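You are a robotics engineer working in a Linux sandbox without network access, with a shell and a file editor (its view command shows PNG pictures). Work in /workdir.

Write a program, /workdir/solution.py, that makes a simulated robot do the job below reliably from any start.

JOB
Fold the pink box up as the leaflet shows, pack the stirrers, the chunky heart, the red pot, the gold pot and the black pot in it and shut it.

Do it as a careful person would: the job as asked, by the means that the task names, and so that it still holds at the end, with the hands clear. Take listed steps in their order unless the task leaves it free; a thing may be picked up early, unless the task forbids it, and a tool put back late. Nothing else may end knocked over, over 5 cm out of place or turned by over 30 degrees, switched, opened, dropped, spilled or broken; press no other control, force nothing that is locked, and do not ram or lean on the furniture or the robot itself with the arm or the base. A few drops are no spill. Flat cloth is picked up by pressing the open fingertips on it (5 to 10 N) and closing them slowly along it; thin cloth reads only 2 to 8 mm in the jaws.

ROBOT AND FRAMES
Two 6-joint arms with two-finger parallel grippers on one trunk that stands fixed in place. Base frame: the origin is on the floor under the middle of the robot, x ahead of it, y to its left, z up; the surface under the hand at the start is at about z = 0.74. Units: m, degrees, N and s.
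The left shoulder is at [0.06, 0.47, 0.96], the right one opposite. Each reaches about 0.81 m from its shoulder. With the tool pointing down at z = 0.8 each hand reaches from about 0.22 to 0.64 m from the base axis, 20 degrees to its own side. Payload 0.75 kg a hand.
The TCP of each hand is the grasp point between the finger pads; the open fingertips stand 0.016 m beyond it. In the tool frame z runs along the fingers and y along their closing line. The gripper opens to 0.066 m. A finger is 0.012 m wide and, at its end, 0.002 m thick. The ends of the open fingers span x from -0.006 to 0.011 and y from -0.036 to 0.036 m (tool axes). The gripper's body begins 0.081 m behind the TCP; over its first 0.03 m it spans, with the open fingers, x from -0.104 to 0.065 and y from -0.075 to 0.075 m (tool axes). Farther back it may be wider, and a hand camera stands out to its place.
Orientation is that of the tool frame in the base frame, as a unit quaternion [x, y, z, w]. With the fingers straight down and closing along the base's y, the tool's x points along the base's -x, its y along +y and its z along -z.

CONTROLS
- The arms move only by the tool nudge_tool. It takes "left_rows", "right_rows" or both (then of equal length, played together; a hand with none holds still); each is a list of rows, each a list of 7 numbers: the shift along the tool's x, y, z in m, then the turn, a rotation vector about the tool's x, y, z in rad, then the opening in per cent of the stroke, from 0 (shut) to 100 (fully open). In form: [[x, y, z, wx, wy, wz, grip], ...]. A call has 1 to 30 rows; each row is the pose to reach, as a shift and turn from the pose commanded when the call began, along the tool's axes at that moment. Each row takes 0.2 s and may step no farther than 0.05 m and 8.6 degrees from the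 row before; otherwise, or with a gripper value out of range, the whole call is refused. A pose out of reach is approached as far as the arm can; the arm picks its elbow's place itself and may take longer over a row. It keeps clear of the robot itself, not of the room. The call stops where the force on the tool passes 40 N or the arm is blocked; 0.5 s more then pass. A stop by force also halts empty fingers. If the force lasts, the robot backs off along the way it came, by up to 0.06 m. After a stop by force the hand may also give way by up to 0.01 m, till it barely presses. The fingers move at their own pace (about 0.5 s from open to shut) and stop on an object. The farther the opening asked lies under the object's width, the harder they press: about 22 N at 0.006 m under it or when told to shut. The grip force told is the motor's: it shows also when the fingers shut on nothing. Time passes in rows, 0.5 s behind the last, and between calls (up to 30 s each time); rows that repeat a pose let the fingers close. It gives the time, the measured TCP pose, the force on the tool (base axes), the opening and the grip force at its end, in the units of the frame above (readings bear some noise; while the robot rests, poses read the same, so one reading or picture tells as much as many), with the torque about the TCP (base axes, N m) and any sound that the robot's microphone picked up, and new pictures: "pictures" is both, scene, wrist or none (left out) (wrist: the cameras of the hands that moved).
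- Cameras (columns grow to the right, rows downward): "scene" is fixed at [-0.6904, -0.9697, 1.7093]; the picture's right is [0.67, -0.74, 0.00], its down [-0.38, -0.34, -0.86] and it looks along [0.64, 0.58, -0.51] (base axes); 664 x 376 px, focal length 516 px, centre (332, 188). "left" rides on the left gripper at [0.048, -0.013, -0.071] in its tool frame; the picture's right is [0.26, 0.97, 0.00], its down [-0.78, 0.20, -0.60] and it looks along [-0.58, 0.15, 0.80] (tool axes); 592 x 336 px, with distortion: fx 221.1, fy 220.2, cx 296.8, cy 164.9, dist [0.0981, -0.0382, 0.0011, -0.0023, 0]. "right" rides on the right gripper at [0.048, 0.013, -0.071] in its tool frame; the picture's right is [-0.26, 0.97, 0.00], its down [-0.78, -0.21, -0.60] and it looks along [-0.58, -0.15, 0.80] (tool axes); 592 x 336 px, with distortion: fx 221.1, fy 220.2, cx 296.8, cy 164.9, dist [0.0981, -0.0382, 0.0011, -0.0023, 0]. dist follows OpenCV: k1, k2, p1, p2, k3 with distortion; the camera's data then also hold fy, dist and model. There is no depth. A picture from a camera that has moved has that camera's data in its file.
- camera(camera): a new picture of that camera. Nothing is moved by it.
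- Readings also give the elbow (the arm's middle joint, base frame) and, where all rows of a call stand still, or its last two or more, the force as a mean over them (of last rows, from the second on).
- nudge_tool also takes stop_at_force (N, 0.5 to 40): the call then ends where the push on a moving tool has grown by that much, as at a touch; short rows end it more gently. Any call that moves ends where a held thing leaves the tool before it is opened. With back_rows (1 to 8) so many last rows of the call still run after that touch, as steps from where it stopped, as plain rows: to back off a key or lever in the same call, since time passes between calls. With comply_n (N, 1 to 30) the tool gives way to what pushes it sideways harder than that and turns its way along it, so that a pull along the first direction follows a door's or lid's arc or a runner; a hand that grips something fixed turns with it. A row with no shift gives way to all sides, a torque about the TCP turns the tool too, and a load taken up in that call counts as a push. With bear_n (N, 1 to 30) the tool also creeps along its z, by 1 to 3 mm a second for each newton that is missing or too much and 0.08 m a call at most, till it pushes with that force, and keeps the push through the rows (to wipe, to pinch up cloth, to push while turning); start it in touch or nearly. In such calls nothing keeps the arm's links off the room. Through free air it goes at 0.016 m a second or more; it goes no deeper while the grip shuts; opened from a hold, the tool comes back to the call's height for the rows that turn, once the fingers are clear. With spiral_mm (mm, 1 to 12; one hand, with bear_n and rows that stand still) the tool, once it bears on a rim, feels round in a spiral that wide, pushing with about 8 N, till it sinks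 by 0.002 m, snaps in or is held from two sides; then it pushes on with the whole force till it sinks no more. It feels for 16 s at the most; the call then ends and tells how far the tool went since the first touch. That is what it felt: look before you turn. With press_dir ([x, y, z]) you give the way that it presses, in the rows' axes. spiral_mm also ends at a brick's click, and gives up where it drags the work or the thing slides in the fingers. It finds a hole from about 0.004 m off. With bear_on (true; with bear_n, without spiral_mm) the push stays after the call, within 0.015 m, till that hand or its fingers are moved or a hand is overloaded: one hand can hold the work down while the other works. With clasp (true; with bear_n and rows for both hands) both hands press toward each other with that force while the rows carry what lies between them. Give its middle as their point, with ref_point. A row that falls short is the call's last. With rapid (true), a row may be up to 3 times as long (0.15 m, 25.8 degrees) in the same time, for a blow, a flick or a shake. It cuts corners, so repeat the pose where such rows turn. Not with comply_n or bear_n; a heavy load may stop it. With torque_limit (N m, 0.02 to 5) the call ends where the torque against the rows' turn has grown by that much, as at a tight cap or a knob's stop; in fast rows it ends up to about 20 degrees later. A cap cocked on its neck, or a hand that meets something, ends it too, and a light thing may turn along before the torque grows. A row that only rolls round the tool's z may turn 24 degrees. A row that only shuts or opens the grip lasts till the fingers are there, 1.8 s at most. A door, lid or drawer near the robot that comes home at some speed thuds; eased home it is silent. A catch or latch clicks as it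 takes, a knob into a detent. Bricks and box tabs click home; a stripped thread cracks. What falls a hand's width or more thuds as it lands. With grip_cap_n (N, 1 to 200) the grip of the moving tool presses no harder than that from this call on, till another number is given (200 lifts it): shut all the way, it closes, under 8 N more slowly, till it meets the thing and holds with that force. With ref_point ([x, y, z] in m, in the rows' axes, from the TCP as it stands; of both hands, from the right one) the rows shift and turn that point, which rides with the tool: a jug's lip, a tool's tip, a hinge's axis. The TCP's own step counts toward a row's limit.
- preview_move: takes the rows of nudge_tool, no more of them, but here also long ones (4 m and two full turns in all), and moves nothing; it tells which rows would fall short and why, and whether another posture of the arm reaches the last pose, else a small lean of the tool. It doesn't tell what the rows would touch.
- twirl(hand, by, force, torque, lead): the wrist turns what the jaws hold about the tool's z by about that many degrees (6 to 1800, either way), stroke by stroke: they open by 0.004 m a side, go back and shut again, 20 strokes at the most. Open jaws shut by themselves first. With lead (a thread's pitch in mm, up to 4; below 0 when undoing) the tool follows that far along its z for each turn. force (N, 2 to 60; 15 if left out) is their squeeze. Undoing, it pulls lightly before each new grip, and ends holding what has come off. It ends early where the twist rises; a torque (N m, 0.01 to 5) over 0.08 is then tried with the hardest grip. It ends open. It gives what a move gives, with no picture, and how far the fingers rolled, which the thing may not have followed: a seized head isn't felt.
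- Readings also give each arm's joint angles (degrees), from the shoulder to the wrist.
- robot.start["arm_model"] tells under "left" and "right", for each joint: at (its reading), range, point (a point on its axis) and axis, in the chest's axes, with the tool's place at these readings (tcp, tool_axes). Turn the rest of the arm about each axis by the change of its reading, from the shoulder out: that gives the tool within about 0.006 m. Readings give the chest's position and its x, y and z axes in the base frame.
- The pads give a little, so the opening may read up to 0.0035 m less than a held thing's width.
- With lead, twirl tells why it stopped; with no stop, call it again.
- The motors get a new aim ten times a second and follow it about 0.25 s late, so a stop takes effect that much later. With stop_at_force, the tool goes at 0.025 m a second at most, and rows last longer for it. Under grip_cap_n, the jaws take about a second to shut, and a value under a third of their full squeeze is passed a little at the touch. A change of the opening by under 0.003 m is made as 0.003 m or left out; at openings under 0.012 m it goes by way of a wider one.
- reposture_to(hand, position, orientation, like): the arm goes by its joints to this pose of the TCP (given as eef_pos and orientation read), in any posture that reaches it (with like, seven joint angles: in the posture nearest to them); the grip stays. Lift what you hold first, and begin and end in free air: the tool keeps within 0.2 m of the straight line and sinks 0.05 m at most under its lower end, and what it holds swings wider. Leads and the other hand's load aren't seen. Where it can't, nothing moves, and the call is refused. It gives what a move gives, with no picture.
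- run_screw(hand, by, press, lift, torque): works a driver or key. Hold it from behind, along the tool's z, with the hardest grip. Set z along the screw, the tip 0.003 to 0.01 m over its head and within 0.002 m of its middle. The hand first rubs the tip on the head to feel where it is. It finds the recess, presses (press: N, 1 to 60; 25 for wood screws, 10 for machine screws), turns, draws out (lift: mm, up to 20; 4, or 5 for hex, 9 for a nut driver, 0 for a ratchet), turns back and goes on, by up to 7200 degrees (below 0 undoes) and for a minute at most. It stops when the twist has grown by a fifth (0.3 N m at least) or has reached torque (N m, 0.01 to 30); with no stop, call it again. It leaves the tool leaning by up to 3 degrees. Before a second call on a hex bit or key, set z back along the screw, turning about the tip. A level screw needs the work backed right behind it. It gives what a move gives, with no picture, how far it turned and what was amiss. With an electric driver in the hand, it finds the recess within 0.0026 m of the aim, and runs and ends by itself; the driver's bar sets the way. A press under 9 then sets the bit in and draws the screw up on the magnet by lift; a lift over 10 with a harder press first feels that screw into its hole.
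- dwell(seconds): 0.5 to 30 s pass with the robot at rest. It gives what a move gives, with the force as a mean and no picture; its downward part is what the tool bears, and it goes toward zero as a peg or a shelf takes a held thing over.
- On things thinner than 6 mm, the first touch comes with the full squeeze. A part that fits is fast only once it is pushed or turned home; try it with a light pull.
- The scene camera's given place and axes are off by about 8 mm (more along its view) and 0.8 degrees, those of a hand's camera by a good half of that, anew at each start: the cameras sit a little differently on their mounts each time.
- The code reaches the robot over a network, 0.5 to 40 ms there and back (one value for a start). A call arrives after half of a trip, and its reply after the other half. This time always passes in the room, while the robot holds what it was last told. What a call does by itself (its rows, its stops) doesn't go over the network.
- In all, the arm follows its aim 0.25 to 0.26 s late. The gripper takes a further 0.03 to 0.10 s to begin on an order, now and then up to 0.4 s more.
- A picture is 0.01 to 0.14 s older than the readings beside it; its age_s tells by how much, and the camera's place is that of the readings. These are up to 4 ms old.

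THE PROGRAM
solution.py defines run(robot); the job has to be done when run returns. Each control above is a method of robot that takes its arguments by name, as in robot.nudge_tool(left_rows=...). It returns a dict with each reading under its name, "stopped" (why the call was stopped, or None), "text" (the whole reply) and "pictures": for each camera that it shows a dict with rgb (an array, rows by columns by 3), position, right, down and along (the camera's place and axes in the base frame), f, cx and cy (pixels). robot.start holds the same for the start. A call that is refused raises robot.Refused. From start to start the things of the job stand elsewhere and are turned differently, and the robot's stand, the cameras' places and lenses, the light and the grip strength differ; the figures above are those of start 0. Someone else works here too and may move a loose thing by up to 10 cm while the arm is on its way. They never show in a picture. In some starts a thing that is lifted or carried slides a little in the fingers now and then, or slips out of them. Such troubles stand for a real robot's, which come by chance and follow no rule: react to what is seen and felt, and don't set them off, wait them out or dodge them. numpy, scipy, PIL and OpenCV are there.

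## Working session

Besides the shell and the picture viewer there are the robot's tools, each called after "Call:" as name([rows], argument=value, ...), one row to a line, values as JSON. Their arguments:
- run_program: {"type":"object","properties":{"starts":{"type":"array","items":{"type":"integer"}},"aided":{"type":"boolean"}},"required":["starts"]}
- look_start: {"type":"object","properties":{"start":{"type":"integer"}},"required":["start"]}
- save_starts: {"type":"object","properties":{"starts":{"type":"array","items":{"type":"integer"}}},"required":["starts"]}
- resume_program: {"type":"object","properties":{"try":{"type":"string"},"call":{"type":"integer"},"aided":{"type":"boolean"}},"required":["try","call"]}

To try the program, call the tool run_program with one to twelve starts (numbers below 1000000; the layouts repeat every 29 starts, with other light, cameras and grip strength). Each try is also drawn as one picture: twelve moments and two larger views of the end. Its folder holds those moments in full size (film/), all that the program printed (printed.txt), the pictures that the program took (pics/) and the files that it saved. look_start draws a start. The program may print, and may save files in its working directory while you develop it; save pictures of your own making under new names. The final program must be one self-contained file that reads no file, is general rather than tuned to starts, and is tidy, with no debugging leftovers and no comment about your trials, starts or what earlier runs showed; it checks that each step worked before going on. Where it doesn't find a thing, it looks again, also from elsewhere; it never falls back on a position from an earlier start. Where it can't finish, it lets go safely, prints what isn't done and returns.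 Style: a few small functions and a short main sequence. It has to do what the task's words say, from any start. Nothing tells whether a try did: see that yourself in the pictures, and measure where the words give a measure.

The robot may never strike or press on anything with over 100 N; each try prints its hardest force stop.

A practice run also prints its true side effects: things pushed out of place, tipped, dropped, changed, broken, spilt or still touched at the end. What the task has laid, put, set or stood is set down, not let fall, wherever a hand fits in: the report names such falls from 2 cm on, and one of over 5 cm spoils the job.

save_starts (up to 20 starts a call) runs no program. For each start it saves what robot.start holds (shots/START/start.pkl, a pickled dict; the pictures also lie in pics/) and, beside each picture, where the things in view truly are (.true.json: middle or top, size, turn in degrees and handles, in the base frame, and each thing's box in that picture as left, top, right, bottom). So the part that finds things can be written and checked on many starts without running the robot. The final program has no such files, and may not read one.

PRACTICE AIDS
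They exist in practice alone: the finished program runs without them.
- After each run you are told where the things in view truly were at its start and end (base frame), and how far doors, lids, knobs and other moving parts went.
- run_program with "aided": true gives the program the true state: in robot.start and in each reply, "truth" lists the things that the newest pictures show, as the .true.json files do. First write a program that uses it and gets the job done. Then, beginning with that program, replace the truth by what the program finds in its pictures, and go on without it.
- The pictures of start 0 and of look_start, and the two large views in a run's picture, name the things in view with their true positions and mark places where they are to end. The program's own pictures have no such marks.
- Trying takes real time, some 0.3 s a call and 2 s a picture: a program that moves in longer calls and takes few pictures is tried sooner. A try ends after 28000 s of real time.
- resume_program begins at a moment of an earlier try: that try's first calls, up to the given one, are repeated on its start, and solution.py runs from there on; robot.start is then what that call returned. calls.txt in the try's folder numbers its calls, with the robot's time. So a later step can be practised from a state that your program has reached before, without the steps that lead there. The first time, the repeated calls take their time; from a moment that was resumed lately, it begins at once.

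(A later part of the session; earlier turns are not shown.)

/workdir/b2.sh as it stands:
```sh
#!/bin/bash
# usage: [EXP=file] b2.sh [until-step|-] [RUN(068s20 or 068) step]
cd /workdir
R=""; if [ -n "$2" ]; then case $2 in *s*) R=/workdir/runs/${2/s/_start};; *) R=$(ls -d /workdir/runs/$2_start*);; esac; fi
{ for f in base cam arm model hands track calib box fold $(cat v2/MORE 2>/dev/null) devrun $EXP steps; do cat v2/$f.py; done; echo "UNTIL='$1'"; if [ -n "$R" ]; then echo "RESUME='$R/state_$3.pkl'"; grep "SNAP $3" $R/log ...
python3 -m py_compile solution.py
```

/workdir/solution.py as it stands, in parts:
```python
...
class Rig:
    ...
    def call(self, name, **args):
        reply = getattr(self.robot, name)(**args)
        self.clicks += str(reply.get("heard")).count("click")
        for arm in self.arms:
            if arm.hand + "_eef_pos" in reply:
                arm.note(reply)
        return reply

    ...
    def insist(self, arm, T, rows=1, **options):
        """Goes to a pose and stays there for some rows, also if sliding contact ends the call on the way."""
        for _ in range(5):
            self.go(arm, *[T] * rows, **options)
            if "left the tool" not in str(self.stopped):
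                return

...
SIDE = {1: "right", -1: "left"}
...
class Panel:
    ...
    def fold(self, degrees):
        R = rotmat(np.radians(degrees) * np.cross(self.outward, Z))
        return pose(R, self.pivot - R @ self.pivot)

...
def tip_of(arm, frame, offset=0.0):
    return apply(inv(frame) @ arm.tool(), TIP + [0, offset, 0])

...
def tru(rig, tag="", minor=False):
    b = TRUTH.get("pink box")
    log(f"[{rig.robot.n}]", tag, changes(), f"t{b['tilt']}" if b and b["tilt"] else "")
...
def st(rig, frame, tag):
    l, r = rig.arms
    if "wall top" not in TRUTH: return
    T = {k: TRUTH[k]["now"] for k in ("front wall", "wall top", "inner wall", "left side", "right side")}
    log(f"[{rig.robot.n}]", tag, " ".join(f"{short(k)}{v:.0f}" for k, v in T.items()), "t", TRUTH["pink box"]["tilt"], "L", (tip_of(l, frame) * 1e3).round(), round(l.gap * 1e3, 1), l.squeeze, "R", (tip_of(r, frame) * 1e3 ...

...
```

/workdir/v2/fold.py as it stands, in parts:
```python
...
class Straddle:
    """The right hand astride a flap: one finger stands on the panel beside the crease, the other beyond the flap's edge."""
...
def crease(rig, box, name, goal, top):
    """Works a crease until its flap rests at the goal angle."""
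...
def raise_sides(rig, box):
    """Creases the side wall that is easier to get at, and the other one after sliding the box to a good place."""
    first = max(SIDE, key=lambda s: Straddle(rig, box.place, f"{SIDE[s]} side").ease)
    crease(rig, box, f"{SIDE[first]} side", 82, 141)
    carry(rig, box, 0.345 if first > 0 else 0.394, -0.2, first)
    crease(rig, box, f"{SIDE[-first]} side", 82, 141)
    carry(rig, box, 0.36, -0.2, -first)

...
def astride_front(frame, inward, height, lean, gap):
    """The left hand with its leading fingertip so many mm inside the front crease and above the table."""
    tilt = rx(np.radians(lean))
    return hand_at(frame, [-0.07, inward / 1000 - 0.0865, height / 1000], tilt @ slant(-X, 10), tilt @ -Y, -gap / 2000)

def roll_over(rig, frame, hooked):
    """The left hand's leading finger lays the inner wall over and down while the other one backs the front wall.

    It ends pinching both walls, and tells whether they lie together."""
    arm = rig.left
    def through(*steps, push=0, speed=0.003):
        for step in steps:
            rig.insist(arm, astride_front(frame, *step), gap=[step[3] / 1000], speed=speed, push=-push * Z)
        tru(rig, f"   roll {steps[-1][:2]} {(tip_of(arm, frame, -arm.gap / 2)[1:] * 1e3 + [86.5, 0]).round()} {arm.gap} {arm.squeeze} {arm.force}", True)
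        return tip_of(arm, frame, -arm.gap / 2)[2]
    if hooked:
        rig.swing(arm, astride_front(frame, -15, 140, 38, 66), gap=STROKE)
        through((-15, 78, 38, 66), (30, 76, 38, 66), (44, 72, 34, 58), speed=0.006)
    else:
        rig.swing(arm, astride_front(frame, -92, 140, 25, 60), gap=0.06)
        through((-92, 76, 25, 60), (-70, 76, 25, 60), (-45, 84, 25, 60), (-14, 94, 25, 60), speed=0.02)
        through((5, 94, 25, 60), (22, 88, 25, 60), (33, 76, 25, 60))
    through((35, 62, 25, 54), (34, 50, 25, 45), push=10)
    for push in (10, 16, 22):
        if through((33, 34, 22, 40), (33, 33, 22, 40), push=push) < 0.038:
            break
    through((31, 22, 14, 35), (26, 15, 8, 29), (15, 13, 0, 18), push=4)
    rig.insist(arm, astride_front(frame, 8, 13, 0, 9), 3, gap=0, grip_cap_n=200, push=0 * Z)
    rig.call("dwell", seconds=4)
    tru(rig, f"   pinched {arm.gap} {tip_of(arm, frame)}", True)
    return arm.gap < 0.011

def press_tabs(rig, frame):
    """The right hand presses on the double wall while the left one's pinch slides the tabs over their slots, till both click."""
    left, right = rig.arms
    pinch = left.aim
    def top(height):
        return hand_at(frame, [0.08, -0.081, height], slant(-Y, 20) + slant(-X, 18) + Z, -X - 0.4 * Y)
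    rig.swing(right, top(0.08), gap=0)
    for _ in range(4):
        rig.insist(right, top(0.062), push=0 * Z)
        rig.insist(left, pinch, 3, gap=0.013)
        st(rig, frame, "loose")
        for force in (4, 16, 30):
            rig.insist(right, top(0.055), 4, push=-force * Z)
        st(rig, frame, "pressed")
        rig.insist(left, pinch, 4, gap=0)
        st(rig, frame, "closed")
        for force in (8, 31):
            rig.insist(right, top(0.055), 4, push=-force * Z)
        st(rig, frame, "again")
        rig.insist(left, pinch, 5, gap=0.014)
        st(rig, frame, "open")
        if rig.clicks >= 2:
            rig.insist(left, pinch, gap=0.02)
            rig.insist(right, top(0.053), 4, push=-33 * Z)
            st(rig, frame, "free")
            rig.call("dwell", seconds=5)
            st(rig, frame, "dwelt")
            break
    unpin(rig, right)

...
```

```bash
cd /workdir && cat v2/things.py v2/pack.py v2/shut.py v2/calib.py
```

```text
# ---------------------------------------------------------------- the things to pack
def arc(x, y, radius, start, end):
    return [(x + radius * np.cos(a), y + radius * np.sin(a)) for a in np.radians(np.arange(start, end + 1, 15))]

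class Thing:
    """A thing's outline and the heights between which it shows its colour (mm), how it is gripped and where it goes in the box."""

    def __init__(self, name, colour, outline, band, period, grips, width, spot, lean, facing):
        self.name, self.colour, self.period = name, colour, period
        self.spot, self.lean, self.facing = np.array(spot) / 1000, lean, facing
        self.outline, self.band, self.width = np.array(outline) / 1000, np.array(band) / 1000, width / 1000
        self.grips = [(np.array([x, y]) / 1000, np.radians(way)) for x, y, way in grips]
        rim = np.vstack([np.linspace(a, b, int(np.linalg.norm(b - a) / 0.005) + 1, endpoint=False) for a, b in zip(self.outline, np.roll(self.outline, -1, 0))])
        self.cloud = np.vstack([np.c_[rim * k, np.full(len(rim), self.band[1] * z)] for k, z in ((1, 0.6), (1, 1), (0.5, 1))])

    def stencil(self, yaw, cell):
        """Weights that give 1 on a map of its footprint and 0 on an even one."""
        half = int((np.linalg.norm(self.outline, axis=1).max() + 0.007) / cell)
        inside = np.zeros((2 * half + 1,) * 2, np.uint8)
        cv2.fillPoly(inside, [np.round((self.outline @ rz(yaw)[:2, :2].T / cell + half) * 16).astype(np.int32)], 1, shift=4)
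        ring = ndimage.distance_transform_edt(inside == 0) * cell < 0.0061
        ring &= inside == 0
        return (inside / inside.sum() - ring / ring.sum()).astype(np.float32) / 2

def pot(colour, *packing):
    return Thing(f"{colour} pot", colour, arc(0, 0, 17.3, 0, 345), (20, 31), 0, [(0, 0, way) for way in range(0, 360, 15)], 35, *packing)

THINGS = [Thing("stirrers", "wood", mirrored([(56.5, -10), (56.5, 10)]), (0, 17), 180, [(0, 0, 0), (0, 0, 180)], 20, (52, -6), 23, 75),
          Thing("chunky heart", "wood", [(0, -24.7), *arc(11.2, 8.8, 15.8, -45, 120), *arc(-11.2, 8.8, 15.8, 45, 225)], (0, 18), 360,
                [(s * 5.6, 3.2, way - s * 45) for s in (1, -1) for way in (0, 180)], 47, (-48, 33), 34, 121),
          pot("red", (14, 50), 24, 120), pot("gold", (-42, -42), 13, 90), pot("black", (4, -3), 21, 130)]

def coloured(view, colour):
    """+1 where the picture has the colour, -1 where it has another and 0 where the fingers hide it."""
    r, g, b = np.moveaxis(cv2.GaussianBlur(view.pic["rgb"].astype(np.float32), (0, 0), 0.7), 2, 0)
    value = np.maximum(r, np.maximum(g, b)) + 5
    warm, yellow = (r - g) / value, (g - b) / value
    mask = {"red": warm > 0.55, "gold": (yellow > 0.38) & (warm > 0.15),
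            "black": (value < 0.55 * np.median(value[view.open > 0])) & (np.abs(warm) < 0.25),
            "wood": (yellow > 0.14) & (yellow < 0.45) & (warm > 0) & (warm < 0.33) | (warm < -0.35)}[colour]
    return view.open * (2 * mask.astype(np.float32) - 1)

def locate(view, thing, near, span):
    """The place within `span` of a guess at which the thing's footprint suits the picture best, and how well, up to 1."""
    evidence, camera = coloured(view, thing.colour), view.camera()
    for cell, span, turns in ((0.002, span, range(0, thing.period + 1, 10)), (0.0007, 0.005, range(-8, 9, 2) if thing.period else [0])):
        steps = cell * np.arange(-int((span + 0.066) / cell), int((span + 0.066) / cell) + 1)
        xs, ys = np.meshgrid(steps, steps)
        layers = [apply(near, np.stack([xs, ys, np.full_like(xs, z)], -1)) for z in thing.band]
        footprint = np.minimum(*[sample(evidence, view.pixels(camera, pts)) * view.shows(camera, pts) for pts in layers])
        tried = []
        for yaw in np.radians(turns):
            scores = cv2.filter2D(footprint, -1, thing.stencil(yaw, cell), borderType=cv2.BORDER_CONSTANT) * (np.maximum(abs(xs), abs(ys)) <= span)
            tried.append((scores.max(), slid(near, [xs.flat[scores.argmax()], ys.flat[scores.argmax()], yaw])))
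        score, near = max(tried, key=lambda entry: entry[0])
    return near, score

# ---------------------------------------------------------------- packing
CARRY = 0.07
LOOKOUTS = [(0.38, 0.17), (0.53, 0.2), (0.37, 0.33), (0.33, 0.04), (0.5, 0.06), (0.52, 0.38), (0.27, 0.2), (0.38, -0.08), (0.62, 0.25), (0.3, 0.45)]

def seek(rig, thing, places):
    """Looks for a thing where it was last and then all over the table, noting every thing that is seen."""
    arm, best = rig.left, (None, 0.4)
    for x, y in ([places.pop(thing)[:2, 3]] if thing in places else []) + LOOKOUTS:
        way = [x, y, TABLE] - shoulder(arm.hand)
        rig.swing(arm, viewpoint(arm, [x, y, TABLE], np.degrees(np.arctan2(way[1], way[0])), 8, 0, 0.3), gap=STROKE)
        view = rig.look(arm)
        seen = {other: locate(view, other, flat(x, y, 0), 0.18) for other in THINGS}
        places.update({other: place for other, (place, score) in seen.items() if score > 0.66})
        noted(rig, view, thing, seen)
        if thing in places:
            return places[thing]
        best = max(best, seen[thing], key=lambda found: found[1])
    if best[0] is None:
        raise Trouble(f"the {thing.name} cannot be found")
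    places[thing] = best[0]
    return best[0]

def hand_cloud(gap):
    """Points on the fingers' edges and under the camera, in the tool's frame."""
    finger = np.linspace(FINGER[:4], [(-0.023, 0, -0.05), (0.023, 0, -0.05), (0.023, 0.029, -0.05), (-0.023, 0.029, -0.05)], 15).reshape(-1, 3) + Y * gap / 2
    return np.vstack([finger, finger * [1, -1, 1], np.mgrid[0.035:0.066:0.01, -0.035:0.011:0.009, -0.072:-0.07].reshape(3, -1).T])

def grasp_at(spot, height, azimuth, lean):
    """The hand on an upright thing that stands on a spot, with the camera on the side of the wrist."""
    way = rz(azimuth)[:, 0]
    pointing = slant(way, lean)
    return hand_at(np.eye(4), np.array([*spot, height / 2]) + pointing * (0.3 * height - 0.001), pointing, np.cross(Z, way))

def plan(arm, box, thing, places):
    """The grip in the thing's frame and the hand's pose in the box that best keep clear of the walls and the other things."""
    others = [apply(place, other.cloud) for other, place in places.items() if other is not thing]
    obstacles = cKDTree(np.vstack([apply(box.place, surface(box.angles, 0.004)), *others]))
    def room(poses, cloud):
        return obstacles.query([apply(T, cloud) for T in poses], distance_upper_bound=0.01)[0].min(1).clip(0, 0.009)
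    def comfort(T):
        q = arm.motors(T)
        return min(q[4], 0.6) - 0.1 * abs(q[3]) - 0.1 * abs(q[5])
    spots = thing.spot + 0.008 * np.mgrid[-14:15, -9:10].reshape(2, -1).T
    spots, options = spots[(np.abs(spots) < [0.075, 0.066]).all(1)], []
    for lean in range(10 + (thing.lean - 10) % 7, 42, 7):
        grips = [grasp_at(spot, thing.band[1], way, lean) for spot, way in thing.grips]
        grips = [grip for grip in grips if at_ease(arm, places[thing] @ grip) and arm.reaches(raised(places[thing] @ grip, CARRY))]
        if not grips:
            continue
        takes = [places[thing] @ grip for grip in grips]
        merits = room(takes, hand_cloud(thing.width + 0.022)) + 0.005 * np.array([comfort(T) for T in takes])
        grip = grips[merits.argmax()]
        cloud = np.vstack([hand_cloud(thing.width + 0.006), apply(inv(grip), thing.cloud)])
        for turn in (0, -20, 20):
            puts = [raised(grasp_at(spot, thing.band[1], np.radians(thing.facing + turn), lean), CARD) for spot in spots]
            scores = room([box.place @ put for put in puts], cloud[apply(puts[0], cloud)[:, 2] > 0.012]) - 0.15 * np.linalg.norm(spots - thing.spot, axis=1)
            best = next((i for i in np.argsort(-scores) if at_ease(arm, box.place @ puts[i])), None)
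            if best is not None:
                options.append((scores[best] + 0.5 * merits.max() - 1e-4 * abs(lean - thing.lean) - 5e-5 * abs(turn), grip, puts[best]))
    if not options:
        raise Trouble(f"the {thing.name} cannot be reached")
    return max(options, key=lambda option: option[0])[1:]

def pick(rig, thing, place, grip):
    """Takes a thing up after a close look; tells whether it is in the fingers."""
    arm = rig.left
    rig.swing(arm, within_reach(arm, place @ grip @ pose(p=-0.09 * Z)), gap=STROKE)
    view = rig.look(arm)
    now, score = locate(view, thing, place, 0.03)
    noted(rig, view, thing, {thing: (now, score)})
    take = now @ grip
    if score < 0.35 or apart(now, place)[0] > 0.018 or apart(now, place)[1] > 0.3 or not arm.reaches(take):
        return False
    rig.go(arm, raised(take, 0.035), gap=thing.width + 0.022)
    rig.go(arm, take, speed=0.01)
    rig.go(arm, take, take, gap=0, grip_cap_n=200)
    tru(rig, f"   gripped {arm.gap}")
    if abs(arm.gap - thing.width) < 0.007:
        return rig.go(arm, raised(take, CARRY), speed=0.015)
    rig.go(arm, take, gap=STROKE)
    rig.go(arm, raised(take, CARRY))
    return False

def put_in(rig, thing, grip, put):
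    """Carries what the left hand holds just over the walls and sets it down; gives up where it slips out."""
    arm, held = rig.left, apply(inv(grip), np.c_[thing.outline, np.zeros(len(thing.outline))])
    way = [raised(T, TABLE + CARRY - apply(T, held)[:, 2].min()) for T in arm.way_to(raised(put, CARRY))]
    if rig.go(arm, *way, speed=0.018) and rig.go(arm, raised(put, 0.015), speed=0.012):
        rig.go(arm, put, put, speed=0.005)
    tru(rig, f"   put {arm.gap} {arm.force}")
    rig.go(arm, arm.aim, gap=arm.gap + 0.008)
    rig.go(arm, within_reach(arm, raised(arm.aim, 0.09)), speed=0.015)

def holds(box, place):
    return bool((np.abs(apply(inv(box.place), place[:3, 3])[:2]) < [0.09, 0.078]).all())

def pack(rig, box):
    rig.park(rig.right)
    places = {}
    for thing in THINGS:
        if thing not in places:
            seek(rig, thing, places)
    for thing in THINGS:
        for _ in range(8):
            frame = box.look(rig.left, FRONT_VIEW)
            place = seek(rig, thing, places)
            if holds(box, place):
                break
            grip, put = plan(rig.left, box, thing, places)
            if pick(rig, thing, place, grip):
                put_in(rig, thing, grip, frame @ put)
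                places[thing] = flat(*planar(rig.left.aim @ inv(grip)))
        else:
            raise Trouble(f"the {thing.name} cannot be put in the box")
    rig.park(rig.left)

# ---------------------------------------------------------------- shutting the lid
# the back wall's and the lid's angle, how far up the lid the right hand pushes, and the hand's lean
LID_PATH = [(55, 0, 0.14, 58), (75, 3, 0.13, 52), (88, 12, 0.125, 50), (89, 20, 0.113, 48), (89, 30, 0.1, 47),
            (89, 45, 0.066, 40), (89, 52, 0.058, 37), (89, 62, 0.06, 35), (89, 67, 0.06, 33)]
LID_VIEW = hand_at(np.eye(4), [0.05, 0.27, 0.24], slant(-Y, 5), X)
FLAP_VIEW = above(0.11, -0.15, 0.1, -Y, 45)

def behind_lid(frame, back, lid, along, lean, out=0.002):
    """The open right hand with one finger on the lid and the other behind the back wall."""
    return hand_at(frame, [0, *on_lid(back, lid, along, out)], slant(-Y, lean), -Y, STROKE / 2)

def before_box(frame, y, z):
    return hand_at(frame, [0, y - 0.002, z], slant(Y, 42), -Y)

def lower_lid(rig, box, frame):
    """The right hand brings the lid two thirds of the way down, while the left one keeps the box from sliding."""
    left, right = rig.arms
    front = box.look(left, FRONT_VIEW)
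    rig.swing(left, before_box(front, -0.12, 0.1), gap=0)
    rig.go(left, before_box(front, -0.11, 0.042))
    rig.go(left, before_box(front, -0.092, 0.042), speed=0.005)
    back, lid = box.angles["back wall"], box.angles.get("lid", 0)
    path = [step for step in LID_PATH[:-1] if step[0] + step[1] > back + lid + 10] + LID_PATH[-1:]
    along, lean = path[0][2] + 0.01, path[0][3] + 2
    rig.swing(right, behind_lid(frame, back, lid, along + 0.05, lean, 0.025), gap=STROKE)
    rig.go(right, behind_lid(frame, back, lid, along, lean, 0.02))
    rig.go(right, behind_lid(frame, back, lid, along, lean), *[behind_lid(frame, *step) for step in path], speed=0.005)
    rig.go(left, before_box(front, -0.13, 0.06), before_box(front, -0.15, 0.12))
    box.angles.update({"back wall": 90, "lid": 61})

def lid_states(*states):
    return [{"back wall": back, "lid": lid, "lid flap": flap} for back, lid, flap in states]

def tuck_flap(rig, box, frame, more):
    """The left hand pushes the flap in behind the front wall while the lid goes down; tells whether it is in."""
    left, right = rig.arms
    front = box.look(left, FLAP_VIEW, *lid_states(*[(90, lid, box.angles["lid flap"]) for lid in (52, 61, 70)]))
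    start, rest = box.angles["back wall"] + box.angles["lid"] - 90, box.angles["lid flap"]
    def at(lid, flap, along, out=0.0012):
        return before_box(front, *on_lid(90, lid, along, out, flap))
    def press(lid, flap, force):
        return force * front[:3, :3] @ rx(np.radians(90 + lid + flap))[:, 2]
    rig.swing(left, at(start, rest, 0.032, 0.04), gap=0)
    rig.go(left, at(start, rest, 0.032, 0.013))
    rig.go(left, *[at(start + 1, flap, 0.032) for flap in np.linspace(rest, 85, 4)], speed=0.004, push=press(start, 85, 3))
    tru(rig, f"   flap pushed {tip_of(left, front)}")
    steps = [(start + 3, 103, 0.031, 32), (70, 112 + more, 0.03, 30), (75, 114 + more, 0.028, 28), (80, 111 + more, 0.024, 26)]
    rig.move({left: [at(*step[:3]) for step in steps], right: [behind_lid(frame, 89, lid + 4, 0.06, lean) for lid, _, _, lean in steps]},
             speed=0.005, pushes={left: press(80, 100, 5)})
    tru(rig, f"   lid down {tip_of(left, front)}")
    rig.go(left, before_box(front, -0.1, 0.07), push=0 * Z, speed=0.01)
    rig.go(left, before_box(front, -0.14, 0.11))
    box.look(left, FLAP_VIEW, *lid_states((88, 83, 92), (90, 74, 89), (88, 82, 60), (88, 88, 88)))
    y, z = on_lid(box.angles["back wall"], box.angles["lid"], PANELS["lid flap"].width, 0, box.angles["lid flap"])
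    log("flap tip", y, z)
    return y > -0.084 and z < 0.05

def press_lid(rig, box, frame):
    """The left hand presses the lid home and holds it till its creases have set."""
    rig.swing(rig.left, before_box(box.place, -0.06, 0.115), gap=0)
    rig.go(rig.left, before_box(box.place, -0.06, 0.054), speed=0.004, push=-5 * Z)
    rig.press(rig.left, -10 * Z)
    rig.call("dwell", seconds=9)
    tru(rig, f"   lid pressed {tip_of(rig.left, box.place)}")
    rig.go(rig.right, shifted(rig.right.aim, frame[:3, :3] @ [0, 0.006, 0.006]), raised(shifted(rig.right.aim, 0.02 * frame[:3, 1]), 0.16))
    unpin(rig, rig.left)

def shut(rig, box):
    for _ in range(3):
        frame = box.look(rig.right, LID_VIEW, {name: box.angles.get(name, 0) for name in ("back wall", "lid")})
        lower_lid(rig, box, frame)
        for more in (0, 6, 12):
            if tuck_flap(rig, box, frame, more):
                break
            rig.go(rig.right, behind_lid(frame, *LID_PATH[-1]), speed=0.004)
            box.angles["lid flap"] = 60
        else:
            raise Trouble("the lid's flap does not go in")
        press_lid(rig, box, frame)
        rig.park(rig.right)
        box.look(rig.left, FLAP_VIEW, *lid_states((88, 94, 85), (88, 83, 92), (88, 70, 65), (88, 55, 60), (55, 55, 60)))
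        if box.angles["back wall"] + box.angles["lid"] > 176:
            return rig.park(rig.left)
    raise Trouble("the lid does not stay shut")

# ---------------------------------------------------------------- calibrating both arms on the flat blank
FINGER_LINES = np.array([[(-0.8, 32.9, 16), (8.9, 32.9, 15.9)], [(-14.6, 36.5, -24), (-0.8, 32.9, 16)], [(8.9, 35.1, 16), (17.2, 51.5, -24)]]) / 1000
FINGER_POINTS, FINGER_ALONG = along_lines([*FINGER_LINES, *(FINGER_LINES * [1, -1, 1])], 0.0018)
ARM_SPREAD = np.r_[np.radians([1, 1, 1, 3, 3, 3, 1, 0.7, 0.5, 0.4, 0.4, 0.4]), [0.004] * 3]
PARK = {"left": pose(down(-45), [0.3, 0.27, 0.98]), "right": pose(down(45), [0.3, -0.3, 1.0])}
# hand, spot on the blank, the hand's yaw, pitch and roll, and the camera's distance
SIGHTS = [("right", (0, 0.0), 0, -8, 0, 0.32), ("right", (0, 0.2), -25, -12, 0, 0.25), ("right", (0.02, 0.14), 90, 10, 0, 0.25),
          ("right", (0.02, -0.02), 120, 15, 15, 0.22), ("right", (0, -0.08), 70, 0, -15, 0.2),
          ("left", (0, -0.1), -75, 0, 0, 0.3), ("left", (0, -0.1), -20, 0, -15, 0.25), ("left", (0, -0.13), -80, 0, 0, 0.18),
          ("left", (0, 0.0), -80, 30, 0, 0.27), ("left", (0.02, -0.12), -135, 5, 15, 0.24), ("right", (0.06, 0.1), 40, 25, 0, 0.2)]

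class Fingers:
    """The edges of the dark open fingers in a hand's picture, which tell how its camera sits."""

    def __init__(self, view):
        self.view, self.offset = view, np.zeros(6)
        outward = FINGER_POINTS - (FINGER[:4].mean(0) + [0, 0.038, -0.03]) * np.where(FINGER_POINTS[:, 1:2] > 0, 1, [1, -1, 1])
        for reach in (26, 16, 8, 4, 3):
            xy, normal, steps = cross_lines(view, view.arm.mount @ twist(self.offset), FINGER_POINTS, FINGER_ALONG, outward, reach)
            value = sample(view.value, xy)
            rise = ndimage.gaussian_filter1d(value, 2, axis=1, order=1)
            found, ok = peaks(rise, rise * (rise > 4) * (np.roll(value, 7, 1) < 75) * (np.abs(steps) <= reach), xy)
            self.pts, self.found, self.normal = FINGER_POINTS[ok], found[ok], normal[ok]
            self.offset = solve(self.misfit, ARM_SPREAD[9:], reach / 10, self.offset)
        self.count = np.sum(np.abs(self.misfit(self.offset)) < 0.5)

    def misfit(self, offset):
        return ((self.view.pixels(self.view.arm.mount @ twist(offset), self.pts) - self.found) * self.normal).sum(1)

def adjust(rig, place, matches, fingers):
    """Fits both arms' errors and the blank's place to all matched pictures; gives the place and the worst picture's misfit."""
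    def misfits(x):
        errors = {rig.left: x[:15], rig.right: x[15:30]}
        return ([m.misfit(inv(slid(place, x[30:])) @ m.view.camera(errors[m.view.arm]), {}) for m in matches]
                + [2 * f.misfit(errors[arm][9:]) for arm, f in fingers.items()])
    x = np.r_[rig.left.error, rig.right.error, np.zeros(3)]
    for scale in (5, 0.7):
        x = solve(lambda x: np.concatenate(misfits(x)), np.r_[ARM_SPREAD, ARM_SPREAD, 0.1, 0.1, 0.3], scale, x)
    for arm, error in zip(rig.arms, (x[:15], x[15:30])):
        arm.error = error
        arm.aim = fk(arm.hand, true_joints(arm.hand, arm.aim_q, error))
    return slid(place, x[30:]), max(np.median(np.abs(r)) for r in misfits(x)[:len(matches)])

def viewpoint(arm, target, yaw, pitch, roll, distance):
    """The pose from which the hand's camera sees a point just before its fingertips."""
    R = down(yaw, pitch, roll)
    return within_reach(arm, pose(R, target - R @ (unit([-0.36, 0, 0.93]) * distance + arm.mount[:3, 3])))

def find_blank(views):
    return max((search(view, flat(0.38, -0.08, np.pi), {}, 0.24) for view in views), key=lambda found: found[1])[0]

def sight_blank(rig, place, fingers):
    """Looks at the blank from many sides; gives its place if all pictures agree."""
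    matches, worst = [], np.inf
    for hand, spot, *how in SIGHTS:
        arm, other = (rig.left, rig.right) if hand == "left" else (rig.right, rig.left)
        T = viewpoint(arm, apply(place, [*spot, 0]), *how)
        if not arm.reaches(T):
            continue
        rig.park(other)
        rig.swing(arm, T, gap=STROKE)
        view = rig.look(arm)
        fingers[arm] = max(fingers[arm], Fingers(view), key=lambda seen: seen.count)
        fit = Fit(view, place, {}, slack=3)
        if fit.share < 0.6:
            fit = Fit(view, search(view, place, {}, 0.1)[0], {}, reaches=(24, 14, 8, 4, 2.5), slack=5)
        if fit.share > 0.6:
            matches.append(fit.match)
            place, worst = adjust(rig, place, matches, fingers)
        log("sight", hand, fingers[arm].count, round(fit.share, 2), round(worst, 2))
    enough = all(sum(m.view.arm is arm for m in matches) >= 3 for arm in rig.arms)
    return place if enough and worst < 0.7 else None

def calibrate(rig):
    pictures = rig.robot.start["pictures"]
    fingers = {arm: Fingers(View(pictures[arm.hand], arm)) for arm in rig.arms}
    for arm in rig.arms:
        arm.error[9:] = fingers[arm].offset
    views = [View(pictures["scene"]), View(pictures["right"], rig.right)]
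    for _ in range(3):
        place = sight_blank(rig, find_blank(views), fingers)
        if place is not None:
            return place
        for arm in rig.arms:
            arm.error[:9] = 0
            rig.park(arm)
        views = [rig.look("scene"), rig.look(rig.right)]
    raise Trouble("the blank is not found")
```

```bash
cd /workdir && cat v2/model.py v2/track.py; cat last.sh sum.sh roll.sh; ls runs | tail -30
```

```text
# ---------------------------------------------------------------- the box's shape
CARD = 0.0026
SIDE = {1: "right", -1: "left"}
END = {1: "back", -1: "front"}

def mirrored(half):
    return half + [(-x, y) for x, y in half[::-1]]

def design():
    """Each panel's parent and its outline in the flat blank (mm); the outline's last and first corner lie on the crease."""
    panels = {"base": (None, mirrored([(96.5, -86.5), (96.5, 86.5)])),
              "front wall": ("base", mirrored([(97.5, -86.5), (97.5, -137.5)])),
              "wall top": ("front wall", mirrored([(95.5, -137.5), (95.5, -144.4)])),
              "inner wall": ("wall top", mirrored([(93.6, -144.4), (91.6, -193.8), (70, -193.8), (66, -196.7), (38, -196.7), (34, -193.8)])),
              "back wall": ("base", mirrored([(96.3, 86.5), (96.3, 137.7)])),
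              "lid": ("back wall", mirrored([(92.4, 137.7), (92.4, 300.5)])),
              "lid flap": ("lid", mirrored([(87.7, 300.5), (75.6, 344.1)]))}
    for s, side in SIDE.items():
        wing = [(92.4, 141.7), (111.2, 153), (124.4, 170.3), (135.2, 191.5), (135.2, 278), (92.4, 294.8)]
        panels[f"{side} lid wing"] = ("lid", [(s * x, y) for x, y in wing])
        panels[f"{side} side"] = ("base", [(s * x, y) for x, y in [(96.5, -83.2), (147.7, -83.2), (147.7, 83.2), (96.5, 83.2)]])
        for t, end in END.items():
            ear = [(100, 83.2), (100, 142.7), (135.7, 142.7), (145.8, 122.8), (145.8, 83.2)]
            panels[f"{side} {end} ear"] = (f"{side} side", [(s * x, t * y) for x, y in ear])
    return panels

class Panel:
    """A panel of the blank, with its crease and points along its edges."""

    def __init__(self, name, parent, outline):
        self.name, self.parent = name, parent
        self.outline = np.c_[outline, np.zeros(len(outline))] / 1000
        a, b = self.outline[0], self.outline[-1]
        middle = self.outline.mean(0)
        self.pivot = (a + b) / 2 + Z * CARD / 2
        self.outward = unit(np.cross(Z, b - a))
        self.outward *= np.sign(self.outward @ (middle - a))
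        self.width = ((self.outline - a) @ self.outward).max()
        self.points, self.along = along_lines(zip(self.outline, np.roll(self.outline, -1, 0)), 0.004)
        self.normals = np.cross(self.along, Z)
        self.normals *= np.sign(((self.points - middle) * self.normals).sum(1))[:, None]

    def fold(self, degrees):
        R = rotmat(np.radians(degrees) * np.cross(self.outward, Z))
        return pose(R, self.pivot - R @ self.pivot)

def along_lines(lines, spacing):
    """Points spread over line segments, with the segments' directions."""
    pts, dirs = [], []
    for a, b in lines:
        n = int(np.linalg.norm(b - a) / spacing) - 1
        pts += [a + (b - a) * (i + 1) / (n + 1) for i in range(n)]
        dirs += [unit(b - a)] * n
    return np.array(pts), np.array(dirs)

X, Y, Z = np.eye(3)
PANELS = {name: Panel(name, *entry) for name, entry in design().items()}

def cell_of(pts):
    """The index of points of the flat blank in its map."""
    return np.clip(pts[:, 1] * 2000 + 420, 0, 1139).astype(int), np.clip(pts[:, 0] * 2000 + 320, 0, 639).astype(int)

def blank_map():
    labels = np.full((1140, 640), -1, np.int16)
    for i, panel in enumerate(PANELS.values()):
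        cv2.fillPoly(labels, [np.column_stack(cell_of(panel.outline)[::-1]).astype(np.int32)], i)
    return labels

BLANK = blank_map()
OWNER = np.concatenate([[i] * len(p.points) for i, p in enumerate(PANELS.values())])
POINTS, ALONG, NORMALS = (np.vstack([getattr(p, part) for p in PANELS.values()]) for part in ("points", "along", "normals"))
CUT = BLANK[cell_of(POINTS + 0.0015 * NORMALS)] < 0

def frames(angles):
    """Where each panel lies in the box's frame for the given angles of the creases."""
    found = {None: np.eye(4)}
    for name, panel in PANELS.items():
        found[name] = found[panel.parent] @ panel.fold(angles[name]) if angles.get(name) else found[panel.parent]
    return np.array(list(found.values())[1:])

def turned(Ts, vectors):
    return np.einsum("nij,nj->ni", Ts[:, :3, :3], vectors)

def placed(Ts, pts):
    return turned(Ts, pts) + Ts[:, :3, 3]

def first_hit(Ts, eye, targets):
    """How far along the rays from the eye, as a share of the way to each target, the box is met."""
    nearest = np.full(len(targets), np.inf)
    for i, T in enumerate(Ts):
        start, rays = (eye - T[:3, 3]) @ T[:3, :3], (targets - eye) @ T[:3, :3]
        share = (np.clip(start[2], 0, CARD) - start[2]) / (rays[:, 2] + 1e-12)
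        hit = (share > 0) & (BLANK[cell_of(start + share[:, None] * rays)] == i)
        nearest[hit] = np.minimum(nearest[hit], share[hit])
    return nearest

def visible_edges(Ts, eye, pixel):
    """The edges at which pink borders on a cut face or on the background, seen from the eye; `pixel` is a pixel's angle.

    Gives their panels, their points in the blank and, in the box's frame, the way from the pink side across them."""
    owner = np.tile(OWNER, 2)
    upper = np.repeat([1.0, -1.0], len(OWNER))
    flat_pts = np.tile(POINTS, (2, 1)) + (upper[:, None] > 0) * CARD * Z
    pts, along, normal = placed(Ts[owner], flat_pts), turned(Ts[owner], np.tile(ALONG, (2, 1))), turned(Ts[owner], np.tile(NORMALS, (2, 1)))
    face, sight = Ts[owner, :3, 2] * upper[:, None], pts - eye
    reach = np.linalg.norm(sight, axis=1)
    across = np.cross(sight, along)
    across /= np.linalg.norm(across, axis=1, keepdims=True) + 1e-12
    on_cut = np.tile(CUT, 2) & ((sight * normal).sum(1) < 0) & (CARD * np.abs((across * face).sum(1)) > pixel * reach)
    across *= np.sign((across * np.where(on_cut[:, None], -face, normal)).sum(1))[:, None]
    step = across * (pixel * reach)[:, None]
    pink, close, beyond = (first_hit(Ts, eye, pts + k * step) for k in (-3, 0.6, 4))
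    outline = ((sight * face).sum(1) < 0) & np.isinf(close) & np.isinf(beyond)
    ok = np.isfinite(pink) & (outline | on_cut & (close > 1 - 0.004 / reach))
    return owner[ok], flat_pts[ok], along[ok], across[ok], on_cut[ok]

# ---------------------------------------------------------------- finding the box in pictures
FINGER = np.array([(-1, 0, 16), (9, 0, 16), (9, 2, 16), (-1, 2, 16), (18, 20, -24), (-25, 0, -50), (26, 0, -50), (28, 36, -50), (-25, 36, -50)]) / 1000
CAMERA_SPREAD = np.array([0.008, 0.008, 0.008, 0.002, 0.002, 0.002])

class View:
    """A picture, with the arm's joints and opening if a hand took it."""

    def __init__(self, pic, arm=None):
        self.pic, self.arm, self.told = pic, arm, cam_pose(pic)
        r, g, b = np.moveaxis(pic["rgb"].astype(np.float32), 2, 0)
        self.pink, self.value = np.minimum(r - g, 1.5 * (r + b - 2 * g)), np.maximum(r, np.maximum(g, b))
        self.open = np.ones(r.shape, np.uint8)
        if arm is not None:
            self.q = arm.q
            for side in (1, -1):
                corners = (FINGER + Y * arm.gap / 2) * [1, side, 1]
                hull = np.vstack([np.linspace(a, b, 6) for a in corners for b in corners])
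                cv2.fillConvexPoly(self.open, cv2.convexHull(self.pixels(arm.mount @ twist(arm.error[9:]), hull).astype(np.int32)), 0)
        self.open = cv2.erode(self.open, np.ones((7, 7), np.uint8), borderValue=0).astype(np.float32)

    def camera(self, error=None):
        if self.arm is None:
            return self.told
        error = self.arm.error if error is None else error
        return self.arm.correction(self.q, error) @ self.told @ twist(error[9:])

    def pixels(self, T, pts):
        return project(self.pic, apply(inv(T), pts))

    def shows(self, T, pts):
        local = apply(inv(T), pts)
        ahead = (local[..., 2] > 0.03) & (np.hypot(local[..., 0], local[..., 1]) < 1.5 * local[..., 2])
        return ahead & (sample(self.open, project(self.pic, local)) > 0.5)

def sample(image, xy):
    rows = np.clip(xy, -9, 9999).astype(np.float32).reshape(-1, xy.shape[-2], 2)
    return cv2.remap(image, rows, None, cv2.INTER_LINEAR, borderMode=cv2.BORDER_REPLICATE).reshape(xy.shape[:-1])

def cross_lines(view, T, pts, along, across, reach):
    """Pixel lines across projected edges, their directions and the offsets of their samples."""
    uv = view.pixels(T, pts)
    tangent = view.pixels(T, pts + along * 1e-3) - uv
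    normal = tangent[:, ::-1] * [-1, 1] / (np.linalg.norm(tangent, axis=1, keepdims=True) + 1e-9)
    normal *= np.sign(((view.pixels(T, pts + across * 1e-3) - uv) * normal).sum(1))[:, None]
    steps = np.arange(-reach - 4, reach + 4.01, 0.5)
    return uv[:, None] + steps[:, None] * normal[:, None], normal, steps

def peaks(strength, weight, xy):
    """The peak on each line that weighs most, to a fraction of a pixel, and whether there is one."""
    score = weight * ((strength >= np.roll(strength, 1, 1)) & (strength > np.roll(strength, -1, 1)))
    i, k = score.argmax(1).clip(1, strength.shape[1] - 2), np.arange(len(xy))
    a, b, c = strength[k, i - 1], strength[k, i], strength[k, i + 1]
    shift = np.clip(0.5 * (a - c) / np.minimum(a - 2 * b + c, -1e-6), -1, 1)
    return xy[k, i] + shift[:, None] * (xy[k, i + 1] - xy[k, i]), score[k, i] > 0

class Match:
    """The box's edges as they are found within `reach` pixels of where a camera at T in its frame expects them."""

    def __init__(self, view, T, angles, reach):
        Ts = frames(angles)
        owner, flat_pts, along, across, _ = visible_edges(Ts, T[:3, 3], 1 / view.pic["f"])
        pts = placed(Ts[owner], flat_pts)
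        cells = np.c_[view.pixels(T, pts) // 3, flat_pts[:, 2]]
        keep = np.intersect1d(np.unique(cells, axis=0, return_index=True)[1], np.flatnonzero(view.shows(T, pts)))
        if len(keep) == 0:
            keep = [0]
        xy, normal, steps = cross_lines(view, T, pts[keep], along[keep], across[keep], reach)
        pink, value = sample(view.pink, xy), sample(view.value, xy)
        fall = -ndimage.gaussian_filter1d(pink, 1.6, axis=1, order=1)
        within = np.roll(pink, 4, 1)
        allowed = (within > 0.15 * (np.roll(value, 4, 1) + 20)) & (fall > 0.045 * within) & (sample(view.open, xy) > 0.5) & (np.abs(steps) <= reach)
        weight = allowed * np.minimum(fall / np.maximum(within, 1), 0.12) / (1 + (steps / reach)**2)
        found, ok = peaks(fall, weight, xy)
        dark = (value.max(1) < 70) & (pink.max(1) < 12)
        self.view, self.expected = view, owner[keep][~dark]
        self.owner, self.pts, self.found, self.normal = owner[keep][ok], flat_pts[keep][ok], found[ok], normal[ok]

    def keep(self, chosen):
        self.owner, self.pts, self.found, self.normal = (part[chosen] for part in (self.owner, self.pts, self.found, self.normal))

    def misfit(self, T, angles):
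        return ((self.view.pixels(T, placed(frames(angles)[self.owner], self.pts)) - self.found) * self.normal).sum(1)

def solve(residuals, spread, scale, start=None, rounds=5):
    """Robust least squares with a normal prior of the given spread around zero."""
    x = np.zeros(len(spread)) if start is None else np.array(start, float)
    for _ in range(rounds):
        r = residuals(x)
        J = np.column_stack([(residuals(x + 1e-3 * s * e) - r) * 1e3 for s, e in zip(spread, np.eye(len(x)))])
        z = x / spread
        for _ in range(6):
            w = 1 / (scale**2 + (r + J @ (z - x / spread))**2) / 4
            z = np.linalg.solve(J.T @ (w[:, None] * J) + np.eye(len(x)), J.T @ (w * (J @ (x / spread) - r)))
        done, x = np.abs(z - x / spread).max() < 0.02, z * spread
        if done:
            break
    return x

def flat(x, y, yaw):
    return pose(rz(yaw), [x, y, TABLE])

def planar(T):
    return np.array([T[0, 3], T[1, 3], np.arctan2(T[1, 0], T[0, 0]) % (2 * np.pi)])

def slid(T, x):
    return T @ pose(rz(x[2]), [x[0], x[1], 0])

class Fit:
    """The box's place and creases that suit a picture best, sought from a guess.

    `frame` is the place as the arm that looked has to take it, with the errors of its calibration."""

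    def __init__(self, view, place, angles, loose=(), reaches=(14, 8, 4, 2.5), slack=1.0):
        names = [name for name in PANELS if name in loose or angles.get(name)]
        spread = np.r_[0.01, 0.01, 0.06, CAMERA_SPREAD * slack, [15 if name in loose else 2 for name in names]]
        camera, x = view.camera(), np.zeros(len(spread))
        def state(x):
            return inv(slid(place, x)) @ camera @ twist(x[3:9]), {**angles, **{name: angles.get(name, 0) + a for name, a in zip(names, x[9:])}}
        def residuals(x):
            T, now = state(x)
            return np.r_[self.match.misfit(T, now), np.repeat([min(now[name] + 1, 0) for name in names], 8)]
        for reach in reaches:
            self.match = Match(view, *state(x), reach)
            x = solve(residuals, spread, reach / 5, x, 2)
        T, self.angles = state(x)
        self.match.keep(np.abs(self.match.misfit(T, self.angles)) < 1.0)
        self.place, self.frame = slid(place, x), camera @ inv(T)
        found, expected = len(self.match.owner), len(self.match.expected)
        self.share, self.score = found / (expected + 20), 2 * found - expected - 2 * np.sum((x / spread)**2)

def surface(angles, spacing=0.017):
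    """Points spread over the panels, in the box's frame."""
    xs, ys = np.meshgrid(np.arange(-0.144, 0.15, spacing), np.arange(-0.19, 0.345, spacing))
    pts = np.c_[xs.ravel(), ys.ravel(), np.full(xs.size, CARD / 2)]
    owner = BLANK[cell_of(pts)]
    return placed(frames(angles)[owner[owner >= 0]], pts[owner >= 0])

def search(view, near, angles, span):
    """The place within `span` of a guess at which the box covers the most pink and the least of other colours."""
    is_pink = view.pink > 0.15 * (view.value + 20)
    evidence = cv2.GaussianBlur(view.open * (is_pink - 2.0 * (~is_pink & (view.value > 70))).astype(np.float32), (0, 0), 2)
    pts, camera = surface(angles).astype(np.float32), inv(view.camera())
    for step, turn, count in ((0.016, 0.1, int(span / 0.016)), (0.004, 0.02, 5)):
        shifts = step * np.mgrid[-count:count + 1, -count:count + 1, 0:1].reshape(3, -1).T
        tried = []
        for yaw in turn * np.arange(-8, 9):
            T = slid(near, [0, 0, yaw])
            local = (apply(camera @ T, pts) + (shifts @ camera[:3, :3].T)[:, None]).astype(np.float32)
            scores = (sample(evidence, project(view.pic, local)) * (local[..., 2] > 0.6 * np.hypot(local[..., 0], local[..., 1]))).mean(1)
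            tried.append((scores.max(), shifted(T, shifts[scores.argmax()])))
        score, near = max(tried, key=lambda entry: entry[0])
    return near, score
cd /workdir; D=$(ls -d runs/*_start* | tail -1); echo $D; cut -c1-170 $D/log.txt | grep -v "^ *[~^]*$"
#!/bin/bash
for d in $(ls -d /workdir/runs/*_start* | tail -$1); do echo "--- $(basename $d): $(grep SNAP $d/log.txt | awk '{printf "%s@%s ", $3, $4}') $(tail -1 $d/log.txt)"; grep -E "^(SHORT|STOP)" $d/log.txt | cut -c1-110 | head -${2:-4}; grep -E "Trouble|Error" $d/log.txt | tail -1; done
#!/bin/bash
# usage: roll.sh RUNDIRGLOB from to maxlines
for d in $(ls -d /workdir/runs/$1); do echo "--- $(basename $d)"; sed -n "/SNAP $2/,/SNAP $3/p" $d/log.txt | awk '/^STOP.*held thing/{printf "s%s ", $2; next} /^STOP/{printf "FORCE%s ", $2; next} /^SHORT/{if (!p) {match($0,/the arm[^;]*/); printf "SHORT%s(%s) ", $2, substr($0,RSTART+8,RLENGTH-8)}; p=1; next} {p=0; print}' | sed 's/  */ /g; s/\[ /[/g; s/\. / /g; s/\.\]/]/g' | cut -c1-135 | head -${4:-40}; done
054_start20
055_start20
056_start20
057_start20
058_start20
059_start20
060_start20
061_start20
062_start3
063_start3
064_start3
065_start3
066_start3
067_start3
068_start1
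068_start20
068_start23
068_start6
069_start20
070_start20
071_start2
071_start21
071_start23
071_start25
071_start6
071_start8
072_start2
072_start21
072_start23
072_start8
```

```bash
cd /workdir && python3 - <<'EOF'
p='v2/fold.py'; s=open(p).read()
s=s.replace('''    first = max(SIDE, key=lambda s: Straddle(rig, box.place, f"{SIDE[s]} side").ease)
    crease(rig, box, f"{SIDE[first]} side", 82, 141)
''','''    first = max(SIDE, key=lambda s: Straddle(rig, box.place, f"{SIDE[s]} side").ease)
    angles = {1: (70, 127), -1: (80, 140)}
    crease(rig, box, f"{SIDE[first]} side", *angles[first])
''').replace('''    crease(rig, box, f"{SIDE[-first]} side", 82, 141)
''','''    crease(rig, box, f"{SIDE[-first]} side", *angles[-first])
''')
s=s.replace('''    rig.insist(arm, astride_front(frame, 8, 13, 0, 9), 3, gap=0, grip_cap_n=200, push=0 * Z)
    rig.call("dwell", seconds=4)
    tru(rig, f"   pinched {arm.gap} {tip_of(arm, frame)}", True)
    return arm.gap < 0.011
''','''    for lift in (0, 3, 6):
        rig.insist(arm, astride_front(frame, 8, 13, 0, 9), 3, gap=0, grip_cap_n=200, push=lift * Z)
        rig.call("dwell", seconds=4)
        tru(rig, f"   pinched {arm.gap} {tip_of(arm, frame)}", True)
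        if arm.gap < 0.011:
            return True
    return False
''')
s=s.replace('''            rig.call("dwell", seconds=5)
            st(rig, frame, "dwelt")
''','')
s=s.replace('''        rig.insist(left, pinch, 3, gap=0.013)
''','''        rig.insist(left, pinch, 3, gap=0.013, push=0 * Z)
''')
open(p,'w').write(s)
EOF
./b2.sh - && wc solution.py
```

```text
 1423  9701 75056 solution.py
```

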